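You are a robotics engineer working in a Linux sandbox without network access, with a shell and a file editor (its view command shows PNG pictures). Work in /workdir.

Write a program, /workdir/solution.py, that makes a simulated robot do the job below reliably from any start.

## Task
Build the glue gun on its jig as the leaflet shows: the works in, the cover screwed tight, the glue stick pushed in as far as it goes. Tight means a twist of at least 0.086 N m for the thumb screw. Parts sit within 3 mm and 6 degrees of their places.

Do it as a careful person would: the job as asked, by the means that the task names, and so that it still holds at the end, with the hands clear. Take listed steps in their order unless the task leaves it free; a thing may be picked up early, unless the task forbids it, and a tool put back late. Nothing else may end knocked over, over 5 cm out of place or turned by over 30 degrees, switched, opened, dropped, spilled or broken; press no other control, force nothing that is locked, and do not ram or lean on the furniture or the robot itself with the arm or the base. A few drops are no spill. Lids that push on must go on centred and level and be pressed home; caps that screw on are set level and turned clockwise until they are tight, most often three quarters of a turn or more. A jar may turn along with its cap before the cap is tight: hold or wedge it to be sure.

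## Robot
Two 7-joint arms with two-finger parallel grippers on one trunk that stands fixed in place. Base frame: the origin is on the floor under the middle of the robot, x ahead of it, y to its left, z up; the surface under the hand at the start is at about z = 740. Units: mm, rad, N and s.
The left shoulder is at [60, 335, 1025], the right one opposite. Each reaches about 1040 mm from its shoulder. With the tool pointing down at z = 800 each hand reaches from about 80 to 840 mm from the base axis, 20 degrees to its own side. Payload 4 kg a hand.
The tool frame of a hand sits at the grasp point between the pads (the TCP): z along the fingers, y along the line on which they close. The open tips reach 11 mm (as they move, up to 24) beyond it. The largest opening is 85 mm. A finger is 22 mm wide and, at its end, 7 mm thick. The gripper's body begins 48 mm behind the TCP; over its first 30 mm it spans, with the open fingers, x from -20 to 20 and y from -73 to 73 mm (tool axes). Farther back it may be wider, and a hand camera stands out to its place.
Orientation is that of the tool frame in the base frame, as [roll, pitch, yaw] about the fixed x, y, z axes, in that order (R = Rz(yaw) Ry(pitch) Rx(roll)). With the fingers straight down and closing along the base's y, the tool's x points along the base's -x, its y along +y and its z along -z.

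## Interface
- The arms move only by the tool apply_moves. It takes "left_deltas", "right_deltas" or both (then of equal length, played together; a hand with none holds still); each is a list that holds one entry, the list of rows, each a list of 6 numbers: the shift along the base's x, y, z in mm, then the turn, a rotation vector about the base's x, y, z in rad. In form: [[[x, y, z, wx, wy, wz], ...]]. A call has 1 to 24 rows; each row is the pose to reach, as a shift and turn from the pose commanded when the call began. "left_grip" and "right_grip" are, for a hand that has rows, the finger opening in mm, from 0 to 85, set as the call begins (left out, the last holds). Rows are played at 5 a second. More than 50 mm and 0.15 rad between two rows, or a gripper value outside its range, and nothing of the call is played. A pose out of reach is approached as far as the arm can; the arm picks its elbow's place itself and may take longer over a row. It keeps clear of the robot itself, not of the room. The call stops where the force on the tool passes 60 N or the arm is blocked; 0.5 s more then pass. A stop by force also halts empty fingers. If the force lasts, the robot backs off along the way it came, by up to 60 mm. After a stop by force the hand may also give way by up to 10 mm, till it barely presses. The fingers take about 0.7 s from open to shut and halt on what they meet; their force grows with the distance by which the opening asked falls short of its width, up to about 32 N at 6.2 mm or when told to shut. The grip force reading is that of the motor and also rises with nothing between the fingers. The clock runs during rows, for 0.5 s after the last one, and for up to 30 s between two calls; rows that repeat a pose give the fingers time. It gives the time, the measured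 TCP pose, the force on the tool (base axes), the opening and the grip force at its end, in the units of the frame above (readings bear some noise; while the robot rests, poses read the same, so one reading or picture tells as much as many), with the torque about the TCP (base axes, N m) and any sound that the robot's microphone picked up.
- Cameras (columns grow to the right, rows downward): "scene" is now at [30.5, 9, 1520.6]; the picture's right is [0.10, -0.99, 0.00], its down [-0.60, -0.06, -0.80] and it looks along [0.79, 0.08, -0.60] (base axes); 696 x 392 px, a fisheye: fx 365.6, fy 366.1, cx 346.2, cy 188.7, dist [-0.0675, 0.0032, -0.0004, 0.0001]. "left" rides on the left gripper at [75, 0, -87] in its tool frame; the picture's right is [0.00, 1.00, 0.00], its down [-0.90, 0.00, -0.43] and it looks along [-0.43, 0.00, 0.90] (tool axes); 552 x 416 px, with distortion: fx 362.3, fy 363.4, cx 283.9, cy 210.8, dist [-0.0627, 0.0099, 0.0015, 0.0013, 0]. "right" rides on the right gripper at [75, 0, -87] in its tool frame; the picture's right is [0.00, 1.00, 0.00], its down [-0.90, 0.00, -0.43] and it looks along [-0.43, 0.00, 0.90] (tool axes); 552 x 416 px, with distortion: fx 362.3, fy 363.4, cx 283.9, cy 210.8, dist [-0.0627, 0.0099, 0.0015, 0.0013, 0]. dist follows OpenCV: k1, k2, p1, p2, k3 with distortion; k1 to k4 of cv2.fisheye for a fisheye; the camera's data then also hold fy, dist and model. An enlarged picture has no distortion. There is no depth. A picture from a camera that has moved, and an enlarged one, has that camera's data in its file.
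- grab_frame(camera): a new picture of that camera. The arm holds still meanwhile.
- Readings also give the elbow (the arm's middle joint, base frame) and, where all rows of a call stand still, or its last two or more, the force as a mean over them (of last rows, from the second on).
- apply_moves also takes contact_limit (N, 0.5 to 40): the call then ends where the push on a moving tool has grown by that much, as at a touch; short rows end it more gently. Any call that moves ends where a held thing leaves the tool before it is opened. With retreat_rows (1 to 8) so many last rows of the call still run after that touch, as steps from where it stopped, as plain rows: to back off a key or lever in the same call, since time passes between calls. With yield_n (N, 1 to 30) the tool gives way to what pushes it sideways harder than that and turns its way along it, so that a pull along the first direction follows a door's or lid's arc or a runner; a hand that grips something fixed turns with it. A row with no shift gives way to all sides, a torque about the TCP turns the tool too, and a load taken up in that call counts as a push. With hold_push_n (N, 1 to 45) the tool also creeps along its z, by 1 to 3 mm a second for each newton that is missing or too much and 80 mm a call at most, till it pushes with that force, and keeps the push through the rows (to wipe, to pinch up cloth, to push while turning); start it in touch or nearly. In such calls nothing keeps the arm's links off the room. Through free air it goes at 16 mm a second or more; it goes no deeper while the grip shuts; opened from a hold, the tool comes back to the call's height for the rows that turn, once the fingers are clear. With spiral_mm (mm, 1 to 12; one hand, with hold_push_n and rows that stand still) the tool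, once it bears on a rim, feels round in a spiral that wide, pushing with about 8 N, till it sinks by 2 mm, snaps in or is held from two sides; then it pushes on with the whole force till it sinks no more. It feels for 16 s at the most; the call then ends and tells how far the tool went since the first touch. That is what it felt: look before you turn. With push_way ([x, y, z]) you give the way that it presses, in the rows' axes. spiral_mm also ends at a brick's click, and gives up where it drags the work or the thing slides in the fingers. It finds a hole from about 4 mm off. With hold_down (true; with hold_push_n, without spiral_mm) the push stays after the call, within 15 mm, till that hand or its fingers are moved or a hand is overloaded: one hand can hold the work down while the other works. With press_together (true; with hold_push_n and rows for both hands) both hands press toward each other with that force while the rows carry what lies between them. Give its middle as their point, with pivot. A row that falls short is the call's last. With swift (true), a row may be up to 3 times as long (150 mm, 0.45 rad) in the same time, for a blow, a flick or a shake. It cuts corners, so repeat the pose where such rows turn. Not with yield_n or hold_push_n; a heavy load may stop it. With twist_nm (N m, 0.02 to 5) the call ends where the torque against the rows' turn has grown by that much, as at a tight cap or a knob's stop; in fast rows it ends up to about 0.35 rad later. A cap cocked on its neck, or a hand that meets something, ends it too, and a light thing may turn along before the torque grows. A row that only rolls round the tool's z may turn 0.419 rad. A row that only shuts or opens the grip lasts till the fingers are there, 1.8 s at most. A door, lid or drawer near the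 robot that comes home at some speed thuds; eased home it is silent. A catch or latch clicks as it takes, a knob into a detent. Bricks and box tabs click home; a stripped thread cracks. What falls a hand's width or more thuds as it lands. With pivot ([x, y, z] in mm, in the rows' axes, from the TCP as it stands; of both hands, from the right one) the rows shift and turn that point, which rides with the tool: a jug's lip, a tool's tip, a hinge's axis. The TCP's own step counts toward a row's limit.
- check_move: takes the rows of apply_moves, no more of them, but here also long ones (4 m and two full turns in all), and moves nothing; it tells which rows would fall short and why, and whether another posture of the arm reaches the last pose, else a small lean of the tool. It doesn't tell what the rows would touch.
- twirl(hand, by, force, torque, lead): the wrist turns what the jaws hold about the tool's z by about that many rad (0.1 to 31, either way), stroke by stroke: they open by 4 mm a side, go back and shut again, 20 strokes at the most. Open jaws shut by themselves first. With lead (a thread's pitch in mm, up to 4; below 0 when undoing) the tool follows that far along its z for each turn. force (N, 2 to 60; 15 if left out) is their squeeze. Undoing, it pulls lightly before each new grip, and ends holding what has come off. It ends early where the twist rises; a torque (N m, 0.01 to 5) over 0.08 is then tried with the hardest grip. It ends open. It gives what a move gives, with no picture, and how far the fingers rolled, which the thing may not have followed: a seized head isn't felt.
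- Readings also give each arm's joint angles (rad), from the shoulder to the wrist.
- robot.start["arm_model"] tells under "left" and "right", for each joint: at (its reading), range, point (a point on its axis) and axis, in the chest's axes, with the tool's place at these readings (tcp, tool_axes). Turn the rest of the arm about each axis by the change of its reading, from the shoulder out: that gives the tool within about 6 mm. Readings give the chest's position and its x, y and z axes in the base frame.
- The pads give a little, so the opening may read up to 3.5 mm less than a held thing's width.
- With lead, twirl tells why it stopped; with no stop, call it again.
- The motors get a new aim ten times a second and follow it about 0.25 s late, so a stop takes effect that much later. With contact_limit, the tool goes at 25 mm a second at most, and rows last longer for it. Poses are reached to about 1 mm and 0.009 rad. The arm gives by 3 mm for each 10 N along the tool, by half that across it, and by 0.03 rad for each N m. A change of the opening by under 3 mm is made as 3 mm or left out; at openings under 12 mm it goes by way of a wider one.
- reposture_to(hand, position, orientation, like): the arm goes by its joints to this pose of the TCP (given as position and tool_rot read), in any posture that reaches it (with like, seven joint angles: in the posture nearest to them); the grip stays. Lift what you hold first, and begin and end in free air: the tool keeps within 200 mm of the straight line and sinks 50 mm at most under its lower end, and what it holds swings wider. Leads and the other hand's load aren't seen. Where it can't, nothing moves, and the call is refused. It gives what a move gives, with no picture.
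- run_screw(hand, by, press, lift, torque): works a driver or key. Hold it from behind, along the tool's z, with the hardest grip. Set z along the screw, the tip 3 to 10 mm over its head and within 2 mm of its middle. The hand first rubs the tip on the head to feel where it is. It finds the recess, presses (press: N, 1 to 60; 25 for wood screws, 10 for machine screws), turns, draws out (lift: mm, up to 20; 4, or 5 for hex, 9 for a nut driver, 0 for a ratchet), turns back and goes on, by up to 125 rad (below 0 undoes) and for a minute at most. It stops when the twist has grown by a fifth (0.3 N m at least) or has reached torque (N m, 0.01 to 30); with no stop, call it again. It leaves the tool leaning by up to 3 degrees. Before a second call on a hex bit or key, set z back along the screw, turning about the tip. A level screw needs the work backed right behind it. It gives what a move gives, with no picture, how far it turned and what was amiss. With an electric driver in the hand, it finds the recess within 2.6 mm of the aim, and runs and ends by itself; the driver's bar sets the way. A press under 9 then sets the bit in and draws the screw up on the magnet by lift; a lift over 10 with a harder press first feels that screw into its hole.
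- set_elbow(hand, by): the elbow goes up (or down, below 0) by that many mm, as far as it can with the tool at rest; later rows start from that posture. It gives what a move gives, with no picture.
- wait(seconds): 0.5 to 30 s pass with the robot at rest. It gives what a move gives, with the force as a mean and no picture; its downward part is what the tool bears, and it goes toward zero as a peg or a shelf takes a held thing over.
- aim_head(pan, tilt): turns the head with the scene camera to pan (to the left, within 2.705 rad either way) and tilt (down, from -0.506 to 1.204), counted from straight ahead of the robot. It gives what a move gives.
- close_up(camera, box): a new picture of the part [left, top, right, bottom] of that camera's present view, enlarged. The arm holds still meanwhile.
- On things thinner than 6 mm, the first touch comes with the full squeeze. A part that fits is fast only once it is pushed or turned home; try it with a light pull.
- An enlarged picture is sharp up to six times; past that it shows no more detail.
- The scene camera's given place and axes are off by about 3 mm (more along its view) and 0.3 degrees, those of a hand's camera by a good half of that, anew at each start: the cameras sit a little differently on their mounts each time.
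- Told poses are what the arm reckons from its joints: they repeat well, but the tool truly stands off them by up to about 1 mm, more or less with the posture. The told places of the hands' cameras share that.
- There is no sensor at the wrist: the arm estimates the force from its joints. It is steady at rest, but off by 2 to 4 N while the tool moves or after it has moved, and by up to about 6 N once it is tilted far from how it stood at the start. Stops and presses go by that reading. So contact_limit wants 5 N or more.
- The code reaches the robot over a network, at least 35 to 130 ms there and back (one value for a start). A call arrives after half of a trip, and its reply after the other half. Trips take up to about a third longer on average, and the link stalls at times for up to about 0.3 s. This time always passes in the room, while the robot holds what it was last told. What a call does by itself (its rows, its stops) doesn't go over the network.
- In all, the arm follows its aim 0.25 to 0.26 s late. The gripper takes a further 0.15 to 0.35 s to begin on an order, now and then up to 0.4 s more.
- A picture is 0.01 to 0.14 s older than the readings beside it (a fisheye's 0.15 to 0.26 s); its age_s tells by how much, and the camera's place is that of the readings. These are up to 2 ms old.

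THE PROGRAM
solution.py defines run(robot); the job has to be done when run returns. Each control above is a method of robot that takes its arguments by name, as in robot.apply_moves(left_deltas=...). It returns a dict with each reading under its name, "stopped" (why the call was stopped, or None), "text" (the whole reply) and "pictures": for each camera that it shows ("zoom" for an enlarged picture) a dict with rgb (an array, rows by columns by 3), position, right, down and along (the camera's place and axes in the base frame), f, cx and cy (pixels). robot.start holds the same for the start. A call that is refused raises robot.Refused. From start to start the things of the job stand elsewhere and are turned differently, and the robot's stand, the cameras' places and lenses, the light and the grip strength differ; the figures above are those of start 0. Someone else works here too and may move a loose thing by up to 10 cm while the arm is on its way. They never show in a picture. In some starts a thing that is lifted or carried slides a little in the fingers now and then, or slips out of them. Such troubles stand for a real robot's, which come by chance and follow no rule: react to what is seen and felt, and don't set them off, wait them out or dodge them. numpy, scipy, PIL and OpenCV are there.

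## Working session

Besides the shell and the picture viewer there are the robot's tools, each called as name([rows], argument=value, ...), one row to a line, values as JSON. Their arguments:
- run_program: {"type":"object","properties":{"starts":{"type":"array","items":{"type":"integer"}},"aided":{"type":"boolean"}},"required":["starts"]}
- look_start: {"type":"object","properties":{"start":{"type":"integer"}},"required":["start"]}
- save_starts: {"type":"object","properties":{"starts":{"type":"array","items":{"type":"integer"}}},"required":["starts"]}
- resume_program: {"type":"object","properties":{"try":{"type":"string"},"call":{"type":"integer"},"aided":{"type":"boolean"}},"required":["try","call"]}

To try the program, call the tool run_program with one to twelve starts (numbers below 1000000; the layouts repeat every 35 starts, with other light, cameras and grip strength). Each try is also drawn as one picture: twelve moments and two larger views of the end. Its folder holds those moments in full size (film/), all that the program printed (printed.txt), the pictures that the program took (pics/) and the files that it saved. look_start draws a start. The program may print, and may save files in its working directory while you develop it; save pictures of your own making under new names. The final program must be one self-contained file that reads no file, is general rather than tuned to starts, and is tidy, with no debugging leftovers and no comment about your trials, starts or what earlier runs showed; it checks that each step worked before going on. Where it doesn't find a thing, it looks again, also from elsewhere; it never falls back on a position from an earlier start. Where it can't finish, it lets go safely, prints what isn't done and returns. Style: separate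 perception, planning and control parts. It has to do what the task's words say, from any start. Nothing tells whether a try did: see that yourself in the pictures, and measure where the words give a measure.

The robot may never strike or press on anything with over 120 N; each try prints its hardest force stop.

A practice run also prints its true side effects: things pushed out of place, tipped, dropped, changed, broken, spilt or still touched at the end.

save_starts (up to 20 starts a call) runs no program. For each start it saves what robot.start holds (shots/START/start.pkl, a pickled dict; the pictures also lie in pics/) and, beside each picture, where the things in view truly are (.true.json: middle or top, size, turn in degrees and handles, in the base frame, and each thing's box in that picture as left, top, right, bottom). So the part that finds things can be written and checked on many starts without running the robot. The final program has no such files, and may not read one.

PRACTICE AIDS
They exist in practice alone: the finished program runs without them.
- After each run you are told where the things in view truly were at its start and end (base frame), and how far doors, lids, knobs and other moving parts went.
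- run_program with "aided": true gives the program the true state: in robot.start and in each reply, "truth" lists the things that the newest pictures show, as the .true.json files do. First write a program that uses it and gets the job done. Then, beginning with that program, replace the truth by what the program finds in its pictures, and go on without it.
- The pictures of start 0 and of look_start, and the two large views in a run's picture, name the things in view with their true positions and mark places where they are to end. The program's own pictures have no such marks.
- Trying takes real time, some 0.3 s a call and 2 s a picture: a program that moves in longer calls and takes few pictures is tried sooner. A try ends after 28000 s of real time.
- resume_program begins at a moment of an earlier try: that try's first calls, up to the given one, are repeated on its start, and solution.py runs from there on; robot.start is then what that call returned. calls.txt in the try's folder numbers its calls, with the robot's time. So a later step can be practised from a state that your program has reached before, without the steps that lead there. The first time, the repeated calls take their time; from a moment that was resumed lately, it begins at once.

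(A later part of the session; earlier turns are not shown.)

```bash
cd /workdir && wc -l src/* && ls runs | tail -30
```

```text
    19 src/00_head.py
   267 src/10_geometry.py
   282 src/20_models.py
   141 src/30_vision.py
   199 src/35_match.py
   415 src/40_survey.py
   422 src/50_planning.py
   176 src/60_control.py
   652 src/70_job.py
  2573 total
050_start119
050_start148
050_start156
050_start46
051_start119
051_start46
052_start107
052_start119
052_start141
052_start148
052_start156
052_start46
052_start52
052_start53
052_start55
052_start57
052_start76
052_start82
053_start106
053_start70
053_start73
053_start74
053_start75
053_start77
053_start79
053_start80
053_start83
053_start85
053_start89
053_start91
```

```bash
cd /workdir && cat src/50_planning*
```

```text
# ======================================================================================
# Planning: postures, clearances, grasps, transfers and routes
# ======================================================================================

DOWN = np.diag([-1.0, 1.0, -1.0])
CAMERA = np.array([75.0, 0.0, -87.0])
SIGNS = {"left": 1, "right": -1}
SHOULDER = np.array([60.0, 330.0, 1025.0])
UPPER_ARM, FOREARM, WRIST, LONGEST = 420.8, 314.4, 309.5, 722.0
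CRUISE, ELBOW_ROOM, CROSSING = 812.0, 700.0, 310.0


def hand_pose(position, heading, lean=(0.0, 0.0)):
    """The fingers point down, turned by heading (degrees) and then leant by a rotation vector."""
    return pose(rot((*lean, 0)) @ rot(Z * np.radians(heading)) @ DOWN, position)


def attitude(T):
    """The heading and the lean of a hand pose."""
    lean = rot_vector(tipped(-Z, T[:3, 2])[:3, :3])
    level = rot(-lean) @ T[:3, :3] @ DOWN
    return np.degrees(np.arctan2(level[1, 0], level[0, 0])), lean[:2]


def arm_line(side, poses):
    """The vectors from the shoulder to the wrist."""
    return poses[..., :3, 3] - WRIST * poses[..., :3, 2] - SHOULDER * (1, SIGNS[side], 1)


def elbow_circle(line):
    """The middle and the radius of the circle on which the elbow may lie, from the shoulder."""
    stretch = np.linalg.norm(line, axis=-1, keepdims=True)
    along = (UPPER_ARM ** 2 - FOREARM ** 2 + stretch ** 2) / (2 * stretch)
    return along * unit(line), np.sqrt(np.maximum(UPPER_ARM ** 2 - along ** 2, 1))


def posture(side, poses):
    """The arm's stretch and the wrist's roll, bend and twist (degrees) at hand poses."""
    line = arm_line(side, poses)
    ahead, (middle, radius) = unit(line), elbow_circle(line)
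    up = unit(Z - ahead * ahead[..., 2:])
    swivel = np.radians(25)
    aside = np.cos(swivel) * up + np.sin(swivel) * SIGNS[side] * np.cross(up, ahead)
    forearm = unit(line - middle - radius * aside)
    x, y, z = np.einsum("...ij,...i->j...", poses[..., :3, :3], forearm)
    hinges = unit(np.cross(aside, ahead)) * unit(np.cross(forearm, poses[..., :3, 2]))
    angles = np.arctan2(y, x), np.arccos(z.clip(-1, 1)), np.arccos(hinges.sum(-1).clip(-1, 1))
    return np.linalg.norm(line, axis=-1), *np.degrees(angles)


def sprawl(side, poses):
    """How far to its own side of the robot's middle the elbow or the wrist may get."""
    line = arm_line(side, poses) * (1, SIGNS[side], 1)
    middle, radius = elbow_circle(line)
    elbow = middle[..., 1] + radius[..., 0] * np.sqrt(1 - unit(line)[..., 1] ** 2)
    return SHOULDER[1] + np.maximum(elbow, line[..., 1])


def skin(boxes, spacing, length):
    """Points on the front of boxes and on the foremost length of their sides."""
    points = []
    for xs, ys, zs in boxes:
        zs = max(zs[0], zs[1] - length), zs[1]
        ticks = [np.linspace(a, b, int(np.ceil((b - a) / spacing)) + 1) for a, b in (xs, ys, zs)]
        x, y, z = np.meshgrid(*ticks)
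        outer = np.isin(x, xs) | (z == zs[1]) | (np.isin(y, ys) & (z == zs[0]))
        points.append(np.c_[x[outer], y[outer], z[outer]])
    return np.vstack(points)


@lru_cache(maxsize=None)
def hand_skin(width, opening):
    """Points on the finger tips, and on the rest of the hand."""
    boxes = finger_boxes(width, opening)
    return (np.vstack([skin(boxes[:2], 2.8, 14), skin(boxes[2:6], 4.0, 8)]),
            np.vstack([skin(boxes[6:], 14, 14), skin(BODY_BOXES[:3], 24, 48),
                       skin(BODY_BOXES[3:], 55, 110)]))


class Ground:
    """What the arms must keep clear of: the things on the table, and the room beside it."""

    def __init__(self, world, *left_out):
        leaflet, self.middle = world["leaflet"].pose, world.middle
        self.sheet = None if leaflet is None else leaflet @ turn(Y, LEAFLET_LEAN) @ shift(-4)
        self.reliefs = [Relief(world.bodies(*left_out), margin) for margin in (0.3, 1.5, 4.0, 8.0)]

    def strain(self, side, poses):
        """What it costs the arm to hold the hand poses: infinite beyond its range."""
        stretch, roll, bend, twist = posture(side, poses)
        aside = sprawl(side, poses) - SIGNS[side] * self.middle[1]
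        over, cost = SIGNS[side] * (self.middle[1] - poses[..., 1, 3]), 0.0
        for value, easy, limit in ((stretch, 690, LONGEST), (-stretch, -380, -280),
                                   (abs(roll), 135, 163), (bend, 95, 108), (-bend, -40, -25),
                                   (twist, 85, 115), (aside, ELBOW_ROOM - 40, ELBOW_ROOM),
                                   (over, CROSSING - 70, CROSSING)):
            share = np.maximum(value - easy, 0) / (limit - easy)
            cost = cost + np.where(share > 1, np.inf, 3 * share ** 2)
        return cost

    def leeway(self, points):
        """How far the last axis of points stays in front of the leaflet."""
        if self.sheet is None:
            return np.full(points.shape[:-2], np.inf)
        return ((self.sheet[:3, 3] - points) @ self.sheet[:3, 0]).min(-1)

    def headroom(self, points):
        """How far the last axis of points stays above the height for travel."""
        return (points[..., 2] - np.maximum(CRUISE, self.reliefs[-1].under(points) + 8)).min(-1)

    def cramp(self, poses, width, opening):
        """What it costs that the hand comes near things: infinite where it would touch them."""
        cost = np.zeros(len(poses))
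        for outline, prices in zip(hand_skin(width, opening),
                                   ((np.inf, 5.0, 0.8, 0.2), (np.inf, np.inf, 6.0, 2.0))):
            for first in range(0, len(poses), 1000):
                points = apply_all(poses[first:first + 1000], outline)
                cells, part = Relief.cells(points), cost[first:first + 1000]
                for relief, price in zip(self.reliefs, prices):
                    part[(points[..., 2] < relief.heights.take(cells)).any(1)] += price
                leeway = self.leeway(points)
                part += np.where(leeway < 6, np.inf, np.interp(leeway, (6, 22), (4, 0)))
        return cost


def backed(poses, distance):
    """Hand poses drawn back as steeply as can be without moving across the pads."""
    pads = poses[..., :3, 1]
    result = poses.copy()
    result[..., :3, 3] += distance * unit(Z - pads * pads[..., 2:])
    return result


Grasps = namedtuple("Grasps", "poses widths costs")


@lru_cache(maxsize=None)
def grasps_of(kind):
    """The hand poses, in a part's frame, that hold it; those on a small patch cost more."""
    poses, widths, costs = [], [], []
    bites, asides = (3, 4.5, 6, 8, 11, 14), (0, 3.5, -3.5, 7, -7, 10, -10)
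    ticks = np.array(list(itertools.product(np.linspace(-1, 1, 13), [0], np.linspace(-1, 1, 13))))
    for grip, angle in itertools.product(kind.grips, range(0, 360, 5)):
        frame = grip.frame @ turn(Y, angle)
        patch = apply(turn(Y, -angle), ticks * (grip.patch[0], 0, grip.patch[1]))
        body = apply(inverse(frame), kind.shape.points)
        wide = body[abs(body[:, 1]) > grip.width / 2 + 0.5]
        for bite, aside in itertools.product(bites, asides):
            tip = patch[:, 2].min() + bite
            held = patch[(patch[:, 2] <= tip) & (abs(patch[:, 0] - aside) <= 11)]
            if len(held) < 12 or tip - held[:, 2].min() < 2.5 or tip - body[:, 2].min() > 55:
                continue
            if ((wide[:, 2] < tip + 0.8) & (abs(wide[:, 0] - aside) < 11.8)).any():
                continue
            spread = np.linalg.norm(held.std(0))
            inset = min(tip - held[:, 2].mean(), 11 - abs(held[:, 0].mean() - aside))
            for flip in (0, 180):
                poses.append(frame @ shift(aside, 0, tip - tip_depth(grip.width)) @ turn(Z, flip))
                widths.append(grip.width)
                costs.append((3 / spread) ** 2 + (2.5 / inset) ** 2 + abs(aside) / 14)
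    poses = np.array(poses)
    fingerprint = (kind.symmetries[:, None] @ poses * np.log(np.arange(2, 18)).reshape(4, 4))
    distinct = np.unique(fingerprint.sum((2, 3)).min(0).round(5), return_index=True)[1]
    return Grasps(poses[distinct], np.array(widths)[distinct], np.array(costs)[distinct])


def opening_for(width, tight):
    """How wide the fingers open around a part."""
    return max(width + (3.5 if tight else 7), 12.5)


def aversion(poses, failures):
    """What it costs that hand poses are like ones that have failed."""
    like = np.c_[np.full((4, 3), 0.3), [25] * 4]
    return sum(12 * (abs(poses - failed) < like).all((-2, -1)) for failed in failures)


def holding_costs(kind, stations, ground, tight, shunned):
    """The cost, by arm, symmetry and grasp, of holding a part at all of the stations."""
    grasps = grasps_of(kind)
    total = np.zeros((len(SIGNS), len(kind.symmetries), len(grasps.poses)), np.float32)
    for T in stations:
        poses = (T @ kind.symmetries)[:, None] @ grasps.poses
        tilt = np.degrees(np.arccos(np.clip(-poses[..., 2, 2], -1, 1)))
        slant = np.degrees(np.arcsin(np.clip(abs(poses[..., 2, 1]), 0, 1)))
        total += np.where((tilt < 57) & (slant < 46),
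                          (tilt / (22 if tight else 40)) ** 2 + (slant / 18) ** 2, np.inf)
        for side, costs in zip(SIGNS, total):
            left = np.isfinite(costs)
            costs[left] += ground.strain(side, shift(z=20) @ poses[left])
            costs += aversion(poses, shunned[side])
        for width in np.unique(grasps.widths):
            left = np.isfinite(total).any(0) & (grasps.widths == width)
            opening = opening_for(width, tight)
            total[:, left] += ground.cramp(poses[left], width, opening)
            left &= np.isfinite(total).any(0) & (slant > 8)
            total[:, left] += ground.cramp(backed(poses[left], 8), width, opening) / 2
    return total


# A place: poses that a held part must reach, the thing they are tied to, the arms that may serve.
Place = namedtuple("Place", "poses anchor sides", defaults=[None, tuple(SIGNS)])
# The part lies at start; the hand holds it by grasp (in its frame) and takes it to end.
Transfer = namedtuple("Transfer", "side width opening grasp start end anchor final cost")


def plan_transfer(kind, T, goal, stages, ground, busy_side, shunned, tight=False):
    """The first move on the best way to a goal, which may lead over stages for a new grip."""
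    grasps, detour = grasps_of(kind), 9.0
    take = holding_costs(kind, [T], ground, tight, shunned)
    first = take.min(1) + grasps.costs + np.array([[1.0 * (side != busy_side)] for side in SIGNS])
    places, tables, onward = [goal], [holding_costs(kind, goal.poses, ground, True, shunned)], [0.0]
    tables[0][[side not in goal.sides for side in SIGNS]] = np.inf
    if (first + tables[0].min(1)).min() > 1.6 * detour:
        places += stages
        tables += [holding_costs(kind, stage.poses, ground, False, shunned) for stage in stages]
        held = np.array([table.min(1) for table in tables])
        steps = np.array([(held + grasps.costs + row).min((1, 2)) for row in held]) + detour
        onward = np.r_[0, np.full(len(stages), np.inf)]
        for _ in range(4):
            onward = np.minimum(onward, (steps + onward).min(1))
    totals = np.array([first + table.min(1) + rest for table, rest in zip(tables, onward)])
    if not np.isfinite(totals.min()):
        if tight:
            return None
        return plan_transfer(kind, T, goal, stages, ground, busy_side, shunned, True)
    end, arm, g = np.unravel_index(totals.argmin(), totals.shape)
    width = grasps.widths[g]
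    return Transfer(list(SIGNS)[arm], width, opening_for(width, tight), grasps.poses[g],
                    T @ kind.symmetries[take[arm, :, g].argmin()],
                    places[end].poses[0] @ kind.symmetries[tables[end][arm, :, g].argmin()],
                    places[end].anchor, end == 0, totals.min())


def plan_scoop(part, ground, busy_side, shunned):
    """A rough grip across a part that no proper one reaches, wherever the fingers fit beside it."""
    points = apply(part.pose, part.shape.points)
    middle, best = apply(part.pose, part.shape.solids[0].centre), None
    for heading, tilt in itertools.product(range(0, 360, 10), (0, 15, -15, 30, -30)):
        T = hand_pose(middle, heading) @ turn(Y, tilt)
        x, y, _ = apply(inverse(T), points).T
        y = y[abs(x) < 19]
        width = 2 * np.ceil(np.ptp(y) / 2)
        if width < 75:
            poses = np.array([T @ shift(aside, (y.min() + y.max()) / 2, bite - tip_depth(width))
                              for aside in (0, 3.5, -3.5, 7, -7) for bite in (6, 4, 2)])
            costs = ground.cramp(poses, width, width + 4) + np.tile([0, 1, 3], 5)
            costs += np.repeat([0, 1, 1, 3, 3], 3) + (tilt / 20) ** 2 + width / 10
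            for side in SIGNS:
                cost = (costs + ground.strain(side, shift(z=20) @ poses) + (side != busy_side)
                        + aversion(poses, shunned[side]))
                if cost.min() < (best.cost if best else np.inf):
                    grasp = inverse(part.pose) @ poses[cost.argmin()]
                    best = Transfer(side, width, width + 4, grasp, part.pose, None, None, False,
                                    cost.min())
    return best


def free_spot(world, part):
    """A bare spot of the table that both hands reach, well away from its edge."""
    spots = np.array(list(itertools.product((370, 410, 450), range(-200, 201, 50), [TABLE])))
    taken = np.vstack([apply(T, shape.points) for shape, T in world.bodies(part)])
    room = np.linalg.norm(spots[:, None, :2] - taken[:, :2], axis=2).min(1)
    drawback = abs(spots - (450, 0, 0)) @ (0.3, 0.1, 0)
    return spots[np.argmax(np.minimum(room, 60 + part.shape.reach) - drawback)]


def plan_rest(world, part, side, in_hand, width):
    """The pose in which a held part can be set down on a free spot without turning it over."""
    ground, spot, yaws = Ground(world, part), free_spot(world, part), np.arange(-180, 180, 15)
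    centred = moved(part.pose, -part.centre)
    poses = np.array([part.kind.resting(shift(*spot) @ turn(Z, yaw) @ centred, TABLE)
                      for yaw in yaws])
    hands = shift(z=15) @ poses @ inverse(in_hand)
    cost = np.minimum(ground.cramp(hands, width, width + 15), 30) + ground.strain(side, hands)
    return poses[np.argmin(cost + abs(yaws) / 90)]


def stages_for(world, part):
    """Places at which a part can be set down and gripped anew."""
    kind, spot, poses = part.kind, free_spot(world, part), []
    for rest, yaw in itertools.product(kind.rests, range(0, 360, 45)):
        T = shift(*spot) @ turn(Z, yaw) @ rest @ shift(*-kind.shape.centre)
        T = kind.resting(T, TABLE)
        if kind.shape.base(T) < TABLE + 3 and all(gap(kind.nearest(T, P), P)[1] > 5 for P in poses):
            poses.append(T)
    stages = [Place([T]) for T in poses]
    if kind.name == "screw":
        board = world["right board"]
        holes = [board.pose @ shift(x, y, RACK_TOP + HEAD / 2 + LET_GO) for x, y in RACK_HOLES]
        stages += [Place([T], board) for T in holes if not world.near(T[:3, 3], 12, board, part)]
    return stages


def plan_press(point, ground, sides, shunned_way=0 * Z):
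    """The arm and the hand pose with which the shut finger tips reach a point from above.

    The first of the sides is preferred, and so is a hand that keeps out of the shunned way.
    """
    pads, poses, options = pad_shape(0).corners, [], []
    for heading, tilt in itertools.product(range(0, 360, 10), (0, 12, -12, 24, -24)):
        T = hand_pose((0, 0, 0), heading) @ turn(Y, tilt)
        tips = apply(T, pads)
        poses.append(moved(T, point - tips[tips[:, 2] < tips[:, 2].min() + 0.01].mean(0)))
    poses = np.array(poses)
    intrusion = ((apply_all(poses, hand_skin(0, 0)[1]) - point) @ shunned_way).max(1)
    for rank, side in enumerate(sides):
        cost = ground.strain(side, poses) + ground.cramp(moved(poses, 3.5 * Z), 0, 0)
        cost += 40 * (1 + poses[:, 2, 2]) + intrusion / 8
        options.append((cost.min() + 2 * rank, side, poses[cost.argmin()]))
    return min(options, key=lambda option: option[0])[1:]


class Search:
    """Where an opening may lie, as odds over level offsets; each miss rules some of them out.

    A picture tells least along its line of sight, so the search reaches farthest that way.
    """

    def __init__(self, sight, entry):
        self.spots, aims = (np.array(list(itertools.product(ticks, ticks, [0])))
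                            for ticks in (np.arange(-5, 5.1, 0.25), np.arange(-4, 4.1)))
        self.aims, self.entry, along = list(aims), entry, unit(sight * (1, 1, 0))
        self.odds = (1 + (self.spots @ along / 2.4) ** 2
                     + (self.spots @ np.cross(Z, along) / 1.6) ** 2) ** -3

    def around(self, offset, radius, blur=0.15):
        return expit((radius - np.linalg.norm(self.spots - offset, axis=1)) / blur)

    def next_aim(self):
        chances = [self.odds @ self.around(aim, self.entry.play) for aim in self.aims]
        return self.aims.pop(np.argmax(chances))

    def missed(self, offset, caught):
        close = self.around(offset, self.entry.catch, 0.3)
        self.odds *= 1.05 - self.around(offset, self.entry.play)
        self.odds *= 0.08 + close if caught else 1.25 - close


# The hand turns a screw about its upright axis through sweep degrees, beginning at the pose first.
Strokes = namedtuple("Strokes", "side first sweep tilt")


def plan_strokes(point, ground, busy_side):
    """The best way to turn the head of the screw that sits in the cover at a point."""
    pads, step, best, most = pad_shape(16).corners, 5, None, 0.0
    for side, tilt in itertools.product(SIGNS, (0, 10, -10, 19, -19, 28, -28, 36, -36)):
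        T = hand_pose((0, 0, 0), 0) @ turn(Y, tilt)
        T = moved(T, -apply(T, (-4 * np.sign(tilt), 0, tip_depth(16) - 5)))
        T = moved(T, Z * (2 - apply(T, pads)[:, 2].min()))
        poses = np.array([shift(*point) @ turn(Z, -angle) @ T for angle in range(0, 360, step)])
        free = ground.cramp(poses, 16, 25) < 12
        cost = np.tile(np.where(free, ground.strain(side, poses), np.inf), 2)
        for count in range(7, 36):
            worst = sliding_window_view(cost, count).max(1)
            sweep = step * (count - 1)
            merit = (sweep / (sweep + 90) * (1 if tilt else 1.5)
                     / (1 + worst.min() / 8 + abs(tilt) / 100 + 0.1 * (side != busy_side)))
            if merit > most:
                best, most = Strokes(side, poses[worst.argmin() % len(poses)], sweep, tilt), merit
    return best


def plan_view(side, start, point, distance, eyes, ground, axis=0 * Z):
    """A hand pose near start that shows the point from another side than the earlier eyes do.

    For a long, thin thing only the sides around its axis count.
    """
    outward = np.cross(unit(arm_line(side, hand_pose(point, 0)) * (1, 1, 0)), Z)[:2]
    poses = []
    for heading, lean, angle in itertools.product(range(0, 360, 15), np.radians([-15, 0, 15, 30]),
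                                                  np.radians([18, 28, 38])):
        T = hand_pose((0, 0, 0), heading, lean * outward)
        sight = CAMERA + distance * np.array([-np.sin(angle), 0, np.cos(angle)])
        poses.append(moved(T, point - apply(T, sight)))
    poses = np.array(poses)
    rays = unit(poses[:, :3, :3] @ CAMERA + poses[:, :3, 3] - point)
    points = apply_all(poses, np.vstack(hand_skin(85, 85)))
    cost = ground.strain(side, poses) + ((np.degrees(np.arccos(rays[:, 2])) - 30) / 12) ** 2
    cost += abs(posture(side, poses)[1] - posture(side, start)[1]) / 90 + 8 * (1 + poses[:, 2, 2])
    sideways = np.eye(3) - np.outer(axis, axis)
    for eye in eyes:
        cosine = (unit(rays @ sideways) @ unit(sideways @ (eye - point))).clip(-1, 1)
        cost += (np.maximum(42 - np.degrees(np.arccos(cosine)), 0) / 10) ** 2
    cost[(ground.headroom(points) < -6) | (ground.leeway(points) < 20)] = np.inf
    return poses[cost.argmin()], cost.min()


def line(start, goal, step):
    """Evenly spaced poses on the straight way to the goal."""
    way = difference(goal, start)
    count = int(np.ceil(max(np.linalg.norm(way[:3]) / step, np.linalg.norm(way[3:]) / 0.135, 0.1)))
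    return [nudged(start, way * (i + 1) / count) for i in range(count)]


def swing(side, roll, start, goal):
    """Poses from start to goal, turning whichever way keeps the wrist's roll in its range."""
    ends = [np.r_[T[:3, 3], np.hstack(attitude(T))] for T in (start, goal)]
    options = []
    for extra in (0, 360, -360):
        change = ends[1] - ends[0]
        change[3] = wrapped(change[3]) + extra
        angle = abs(np.radians(change[3])) + np.linalg.norm(change[4:])
        count = int(np.ceil(max(np.linalg.norm(change[:3]) / 42, angle / 0.13, 0.1)))
        states = ends[0] + change * np.linspace(0, 1, count + 1)[:, None]
        poses = np.array([hand_pose(s[:3], s[3], s[4:]) for s in states])
        rolls = np.unwrap(np.r_[roll, posture(side, poses)[1]], period=360)
        options.append((max(abs(rolls[-1]), 180) + 0.1 * abs(change[3]), poses))
    return min(options, key=lambda option: option[0])[1]


def plan_route(side, roll, start, goal, outline, ground):
    """Poses that lead up, across and down; outline has points of the hand and of its load."""
    def cleared(T):
        T = moved(T, Z * max(0, -ground.headroom(apply(T, outline))))
        T = moved(T, -X * max(0, 15 - ground.leeway(apply(T, outline))))
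        reach = arm_line(side, T)
        return moved(T, -unit(reach * (1, 1, 0)) * max(0, np.linalg.norm(reach) - LONGEST))

    corners = [start, *map(cleared, swing(side, roll, cleared(start), cleared(goal))), goal]
    return [T for A, B in zip(corners, corners[1:]) if max(gap(A, B)) > 1e-3
            for T in line(A, B, 48)] + [goal]
```

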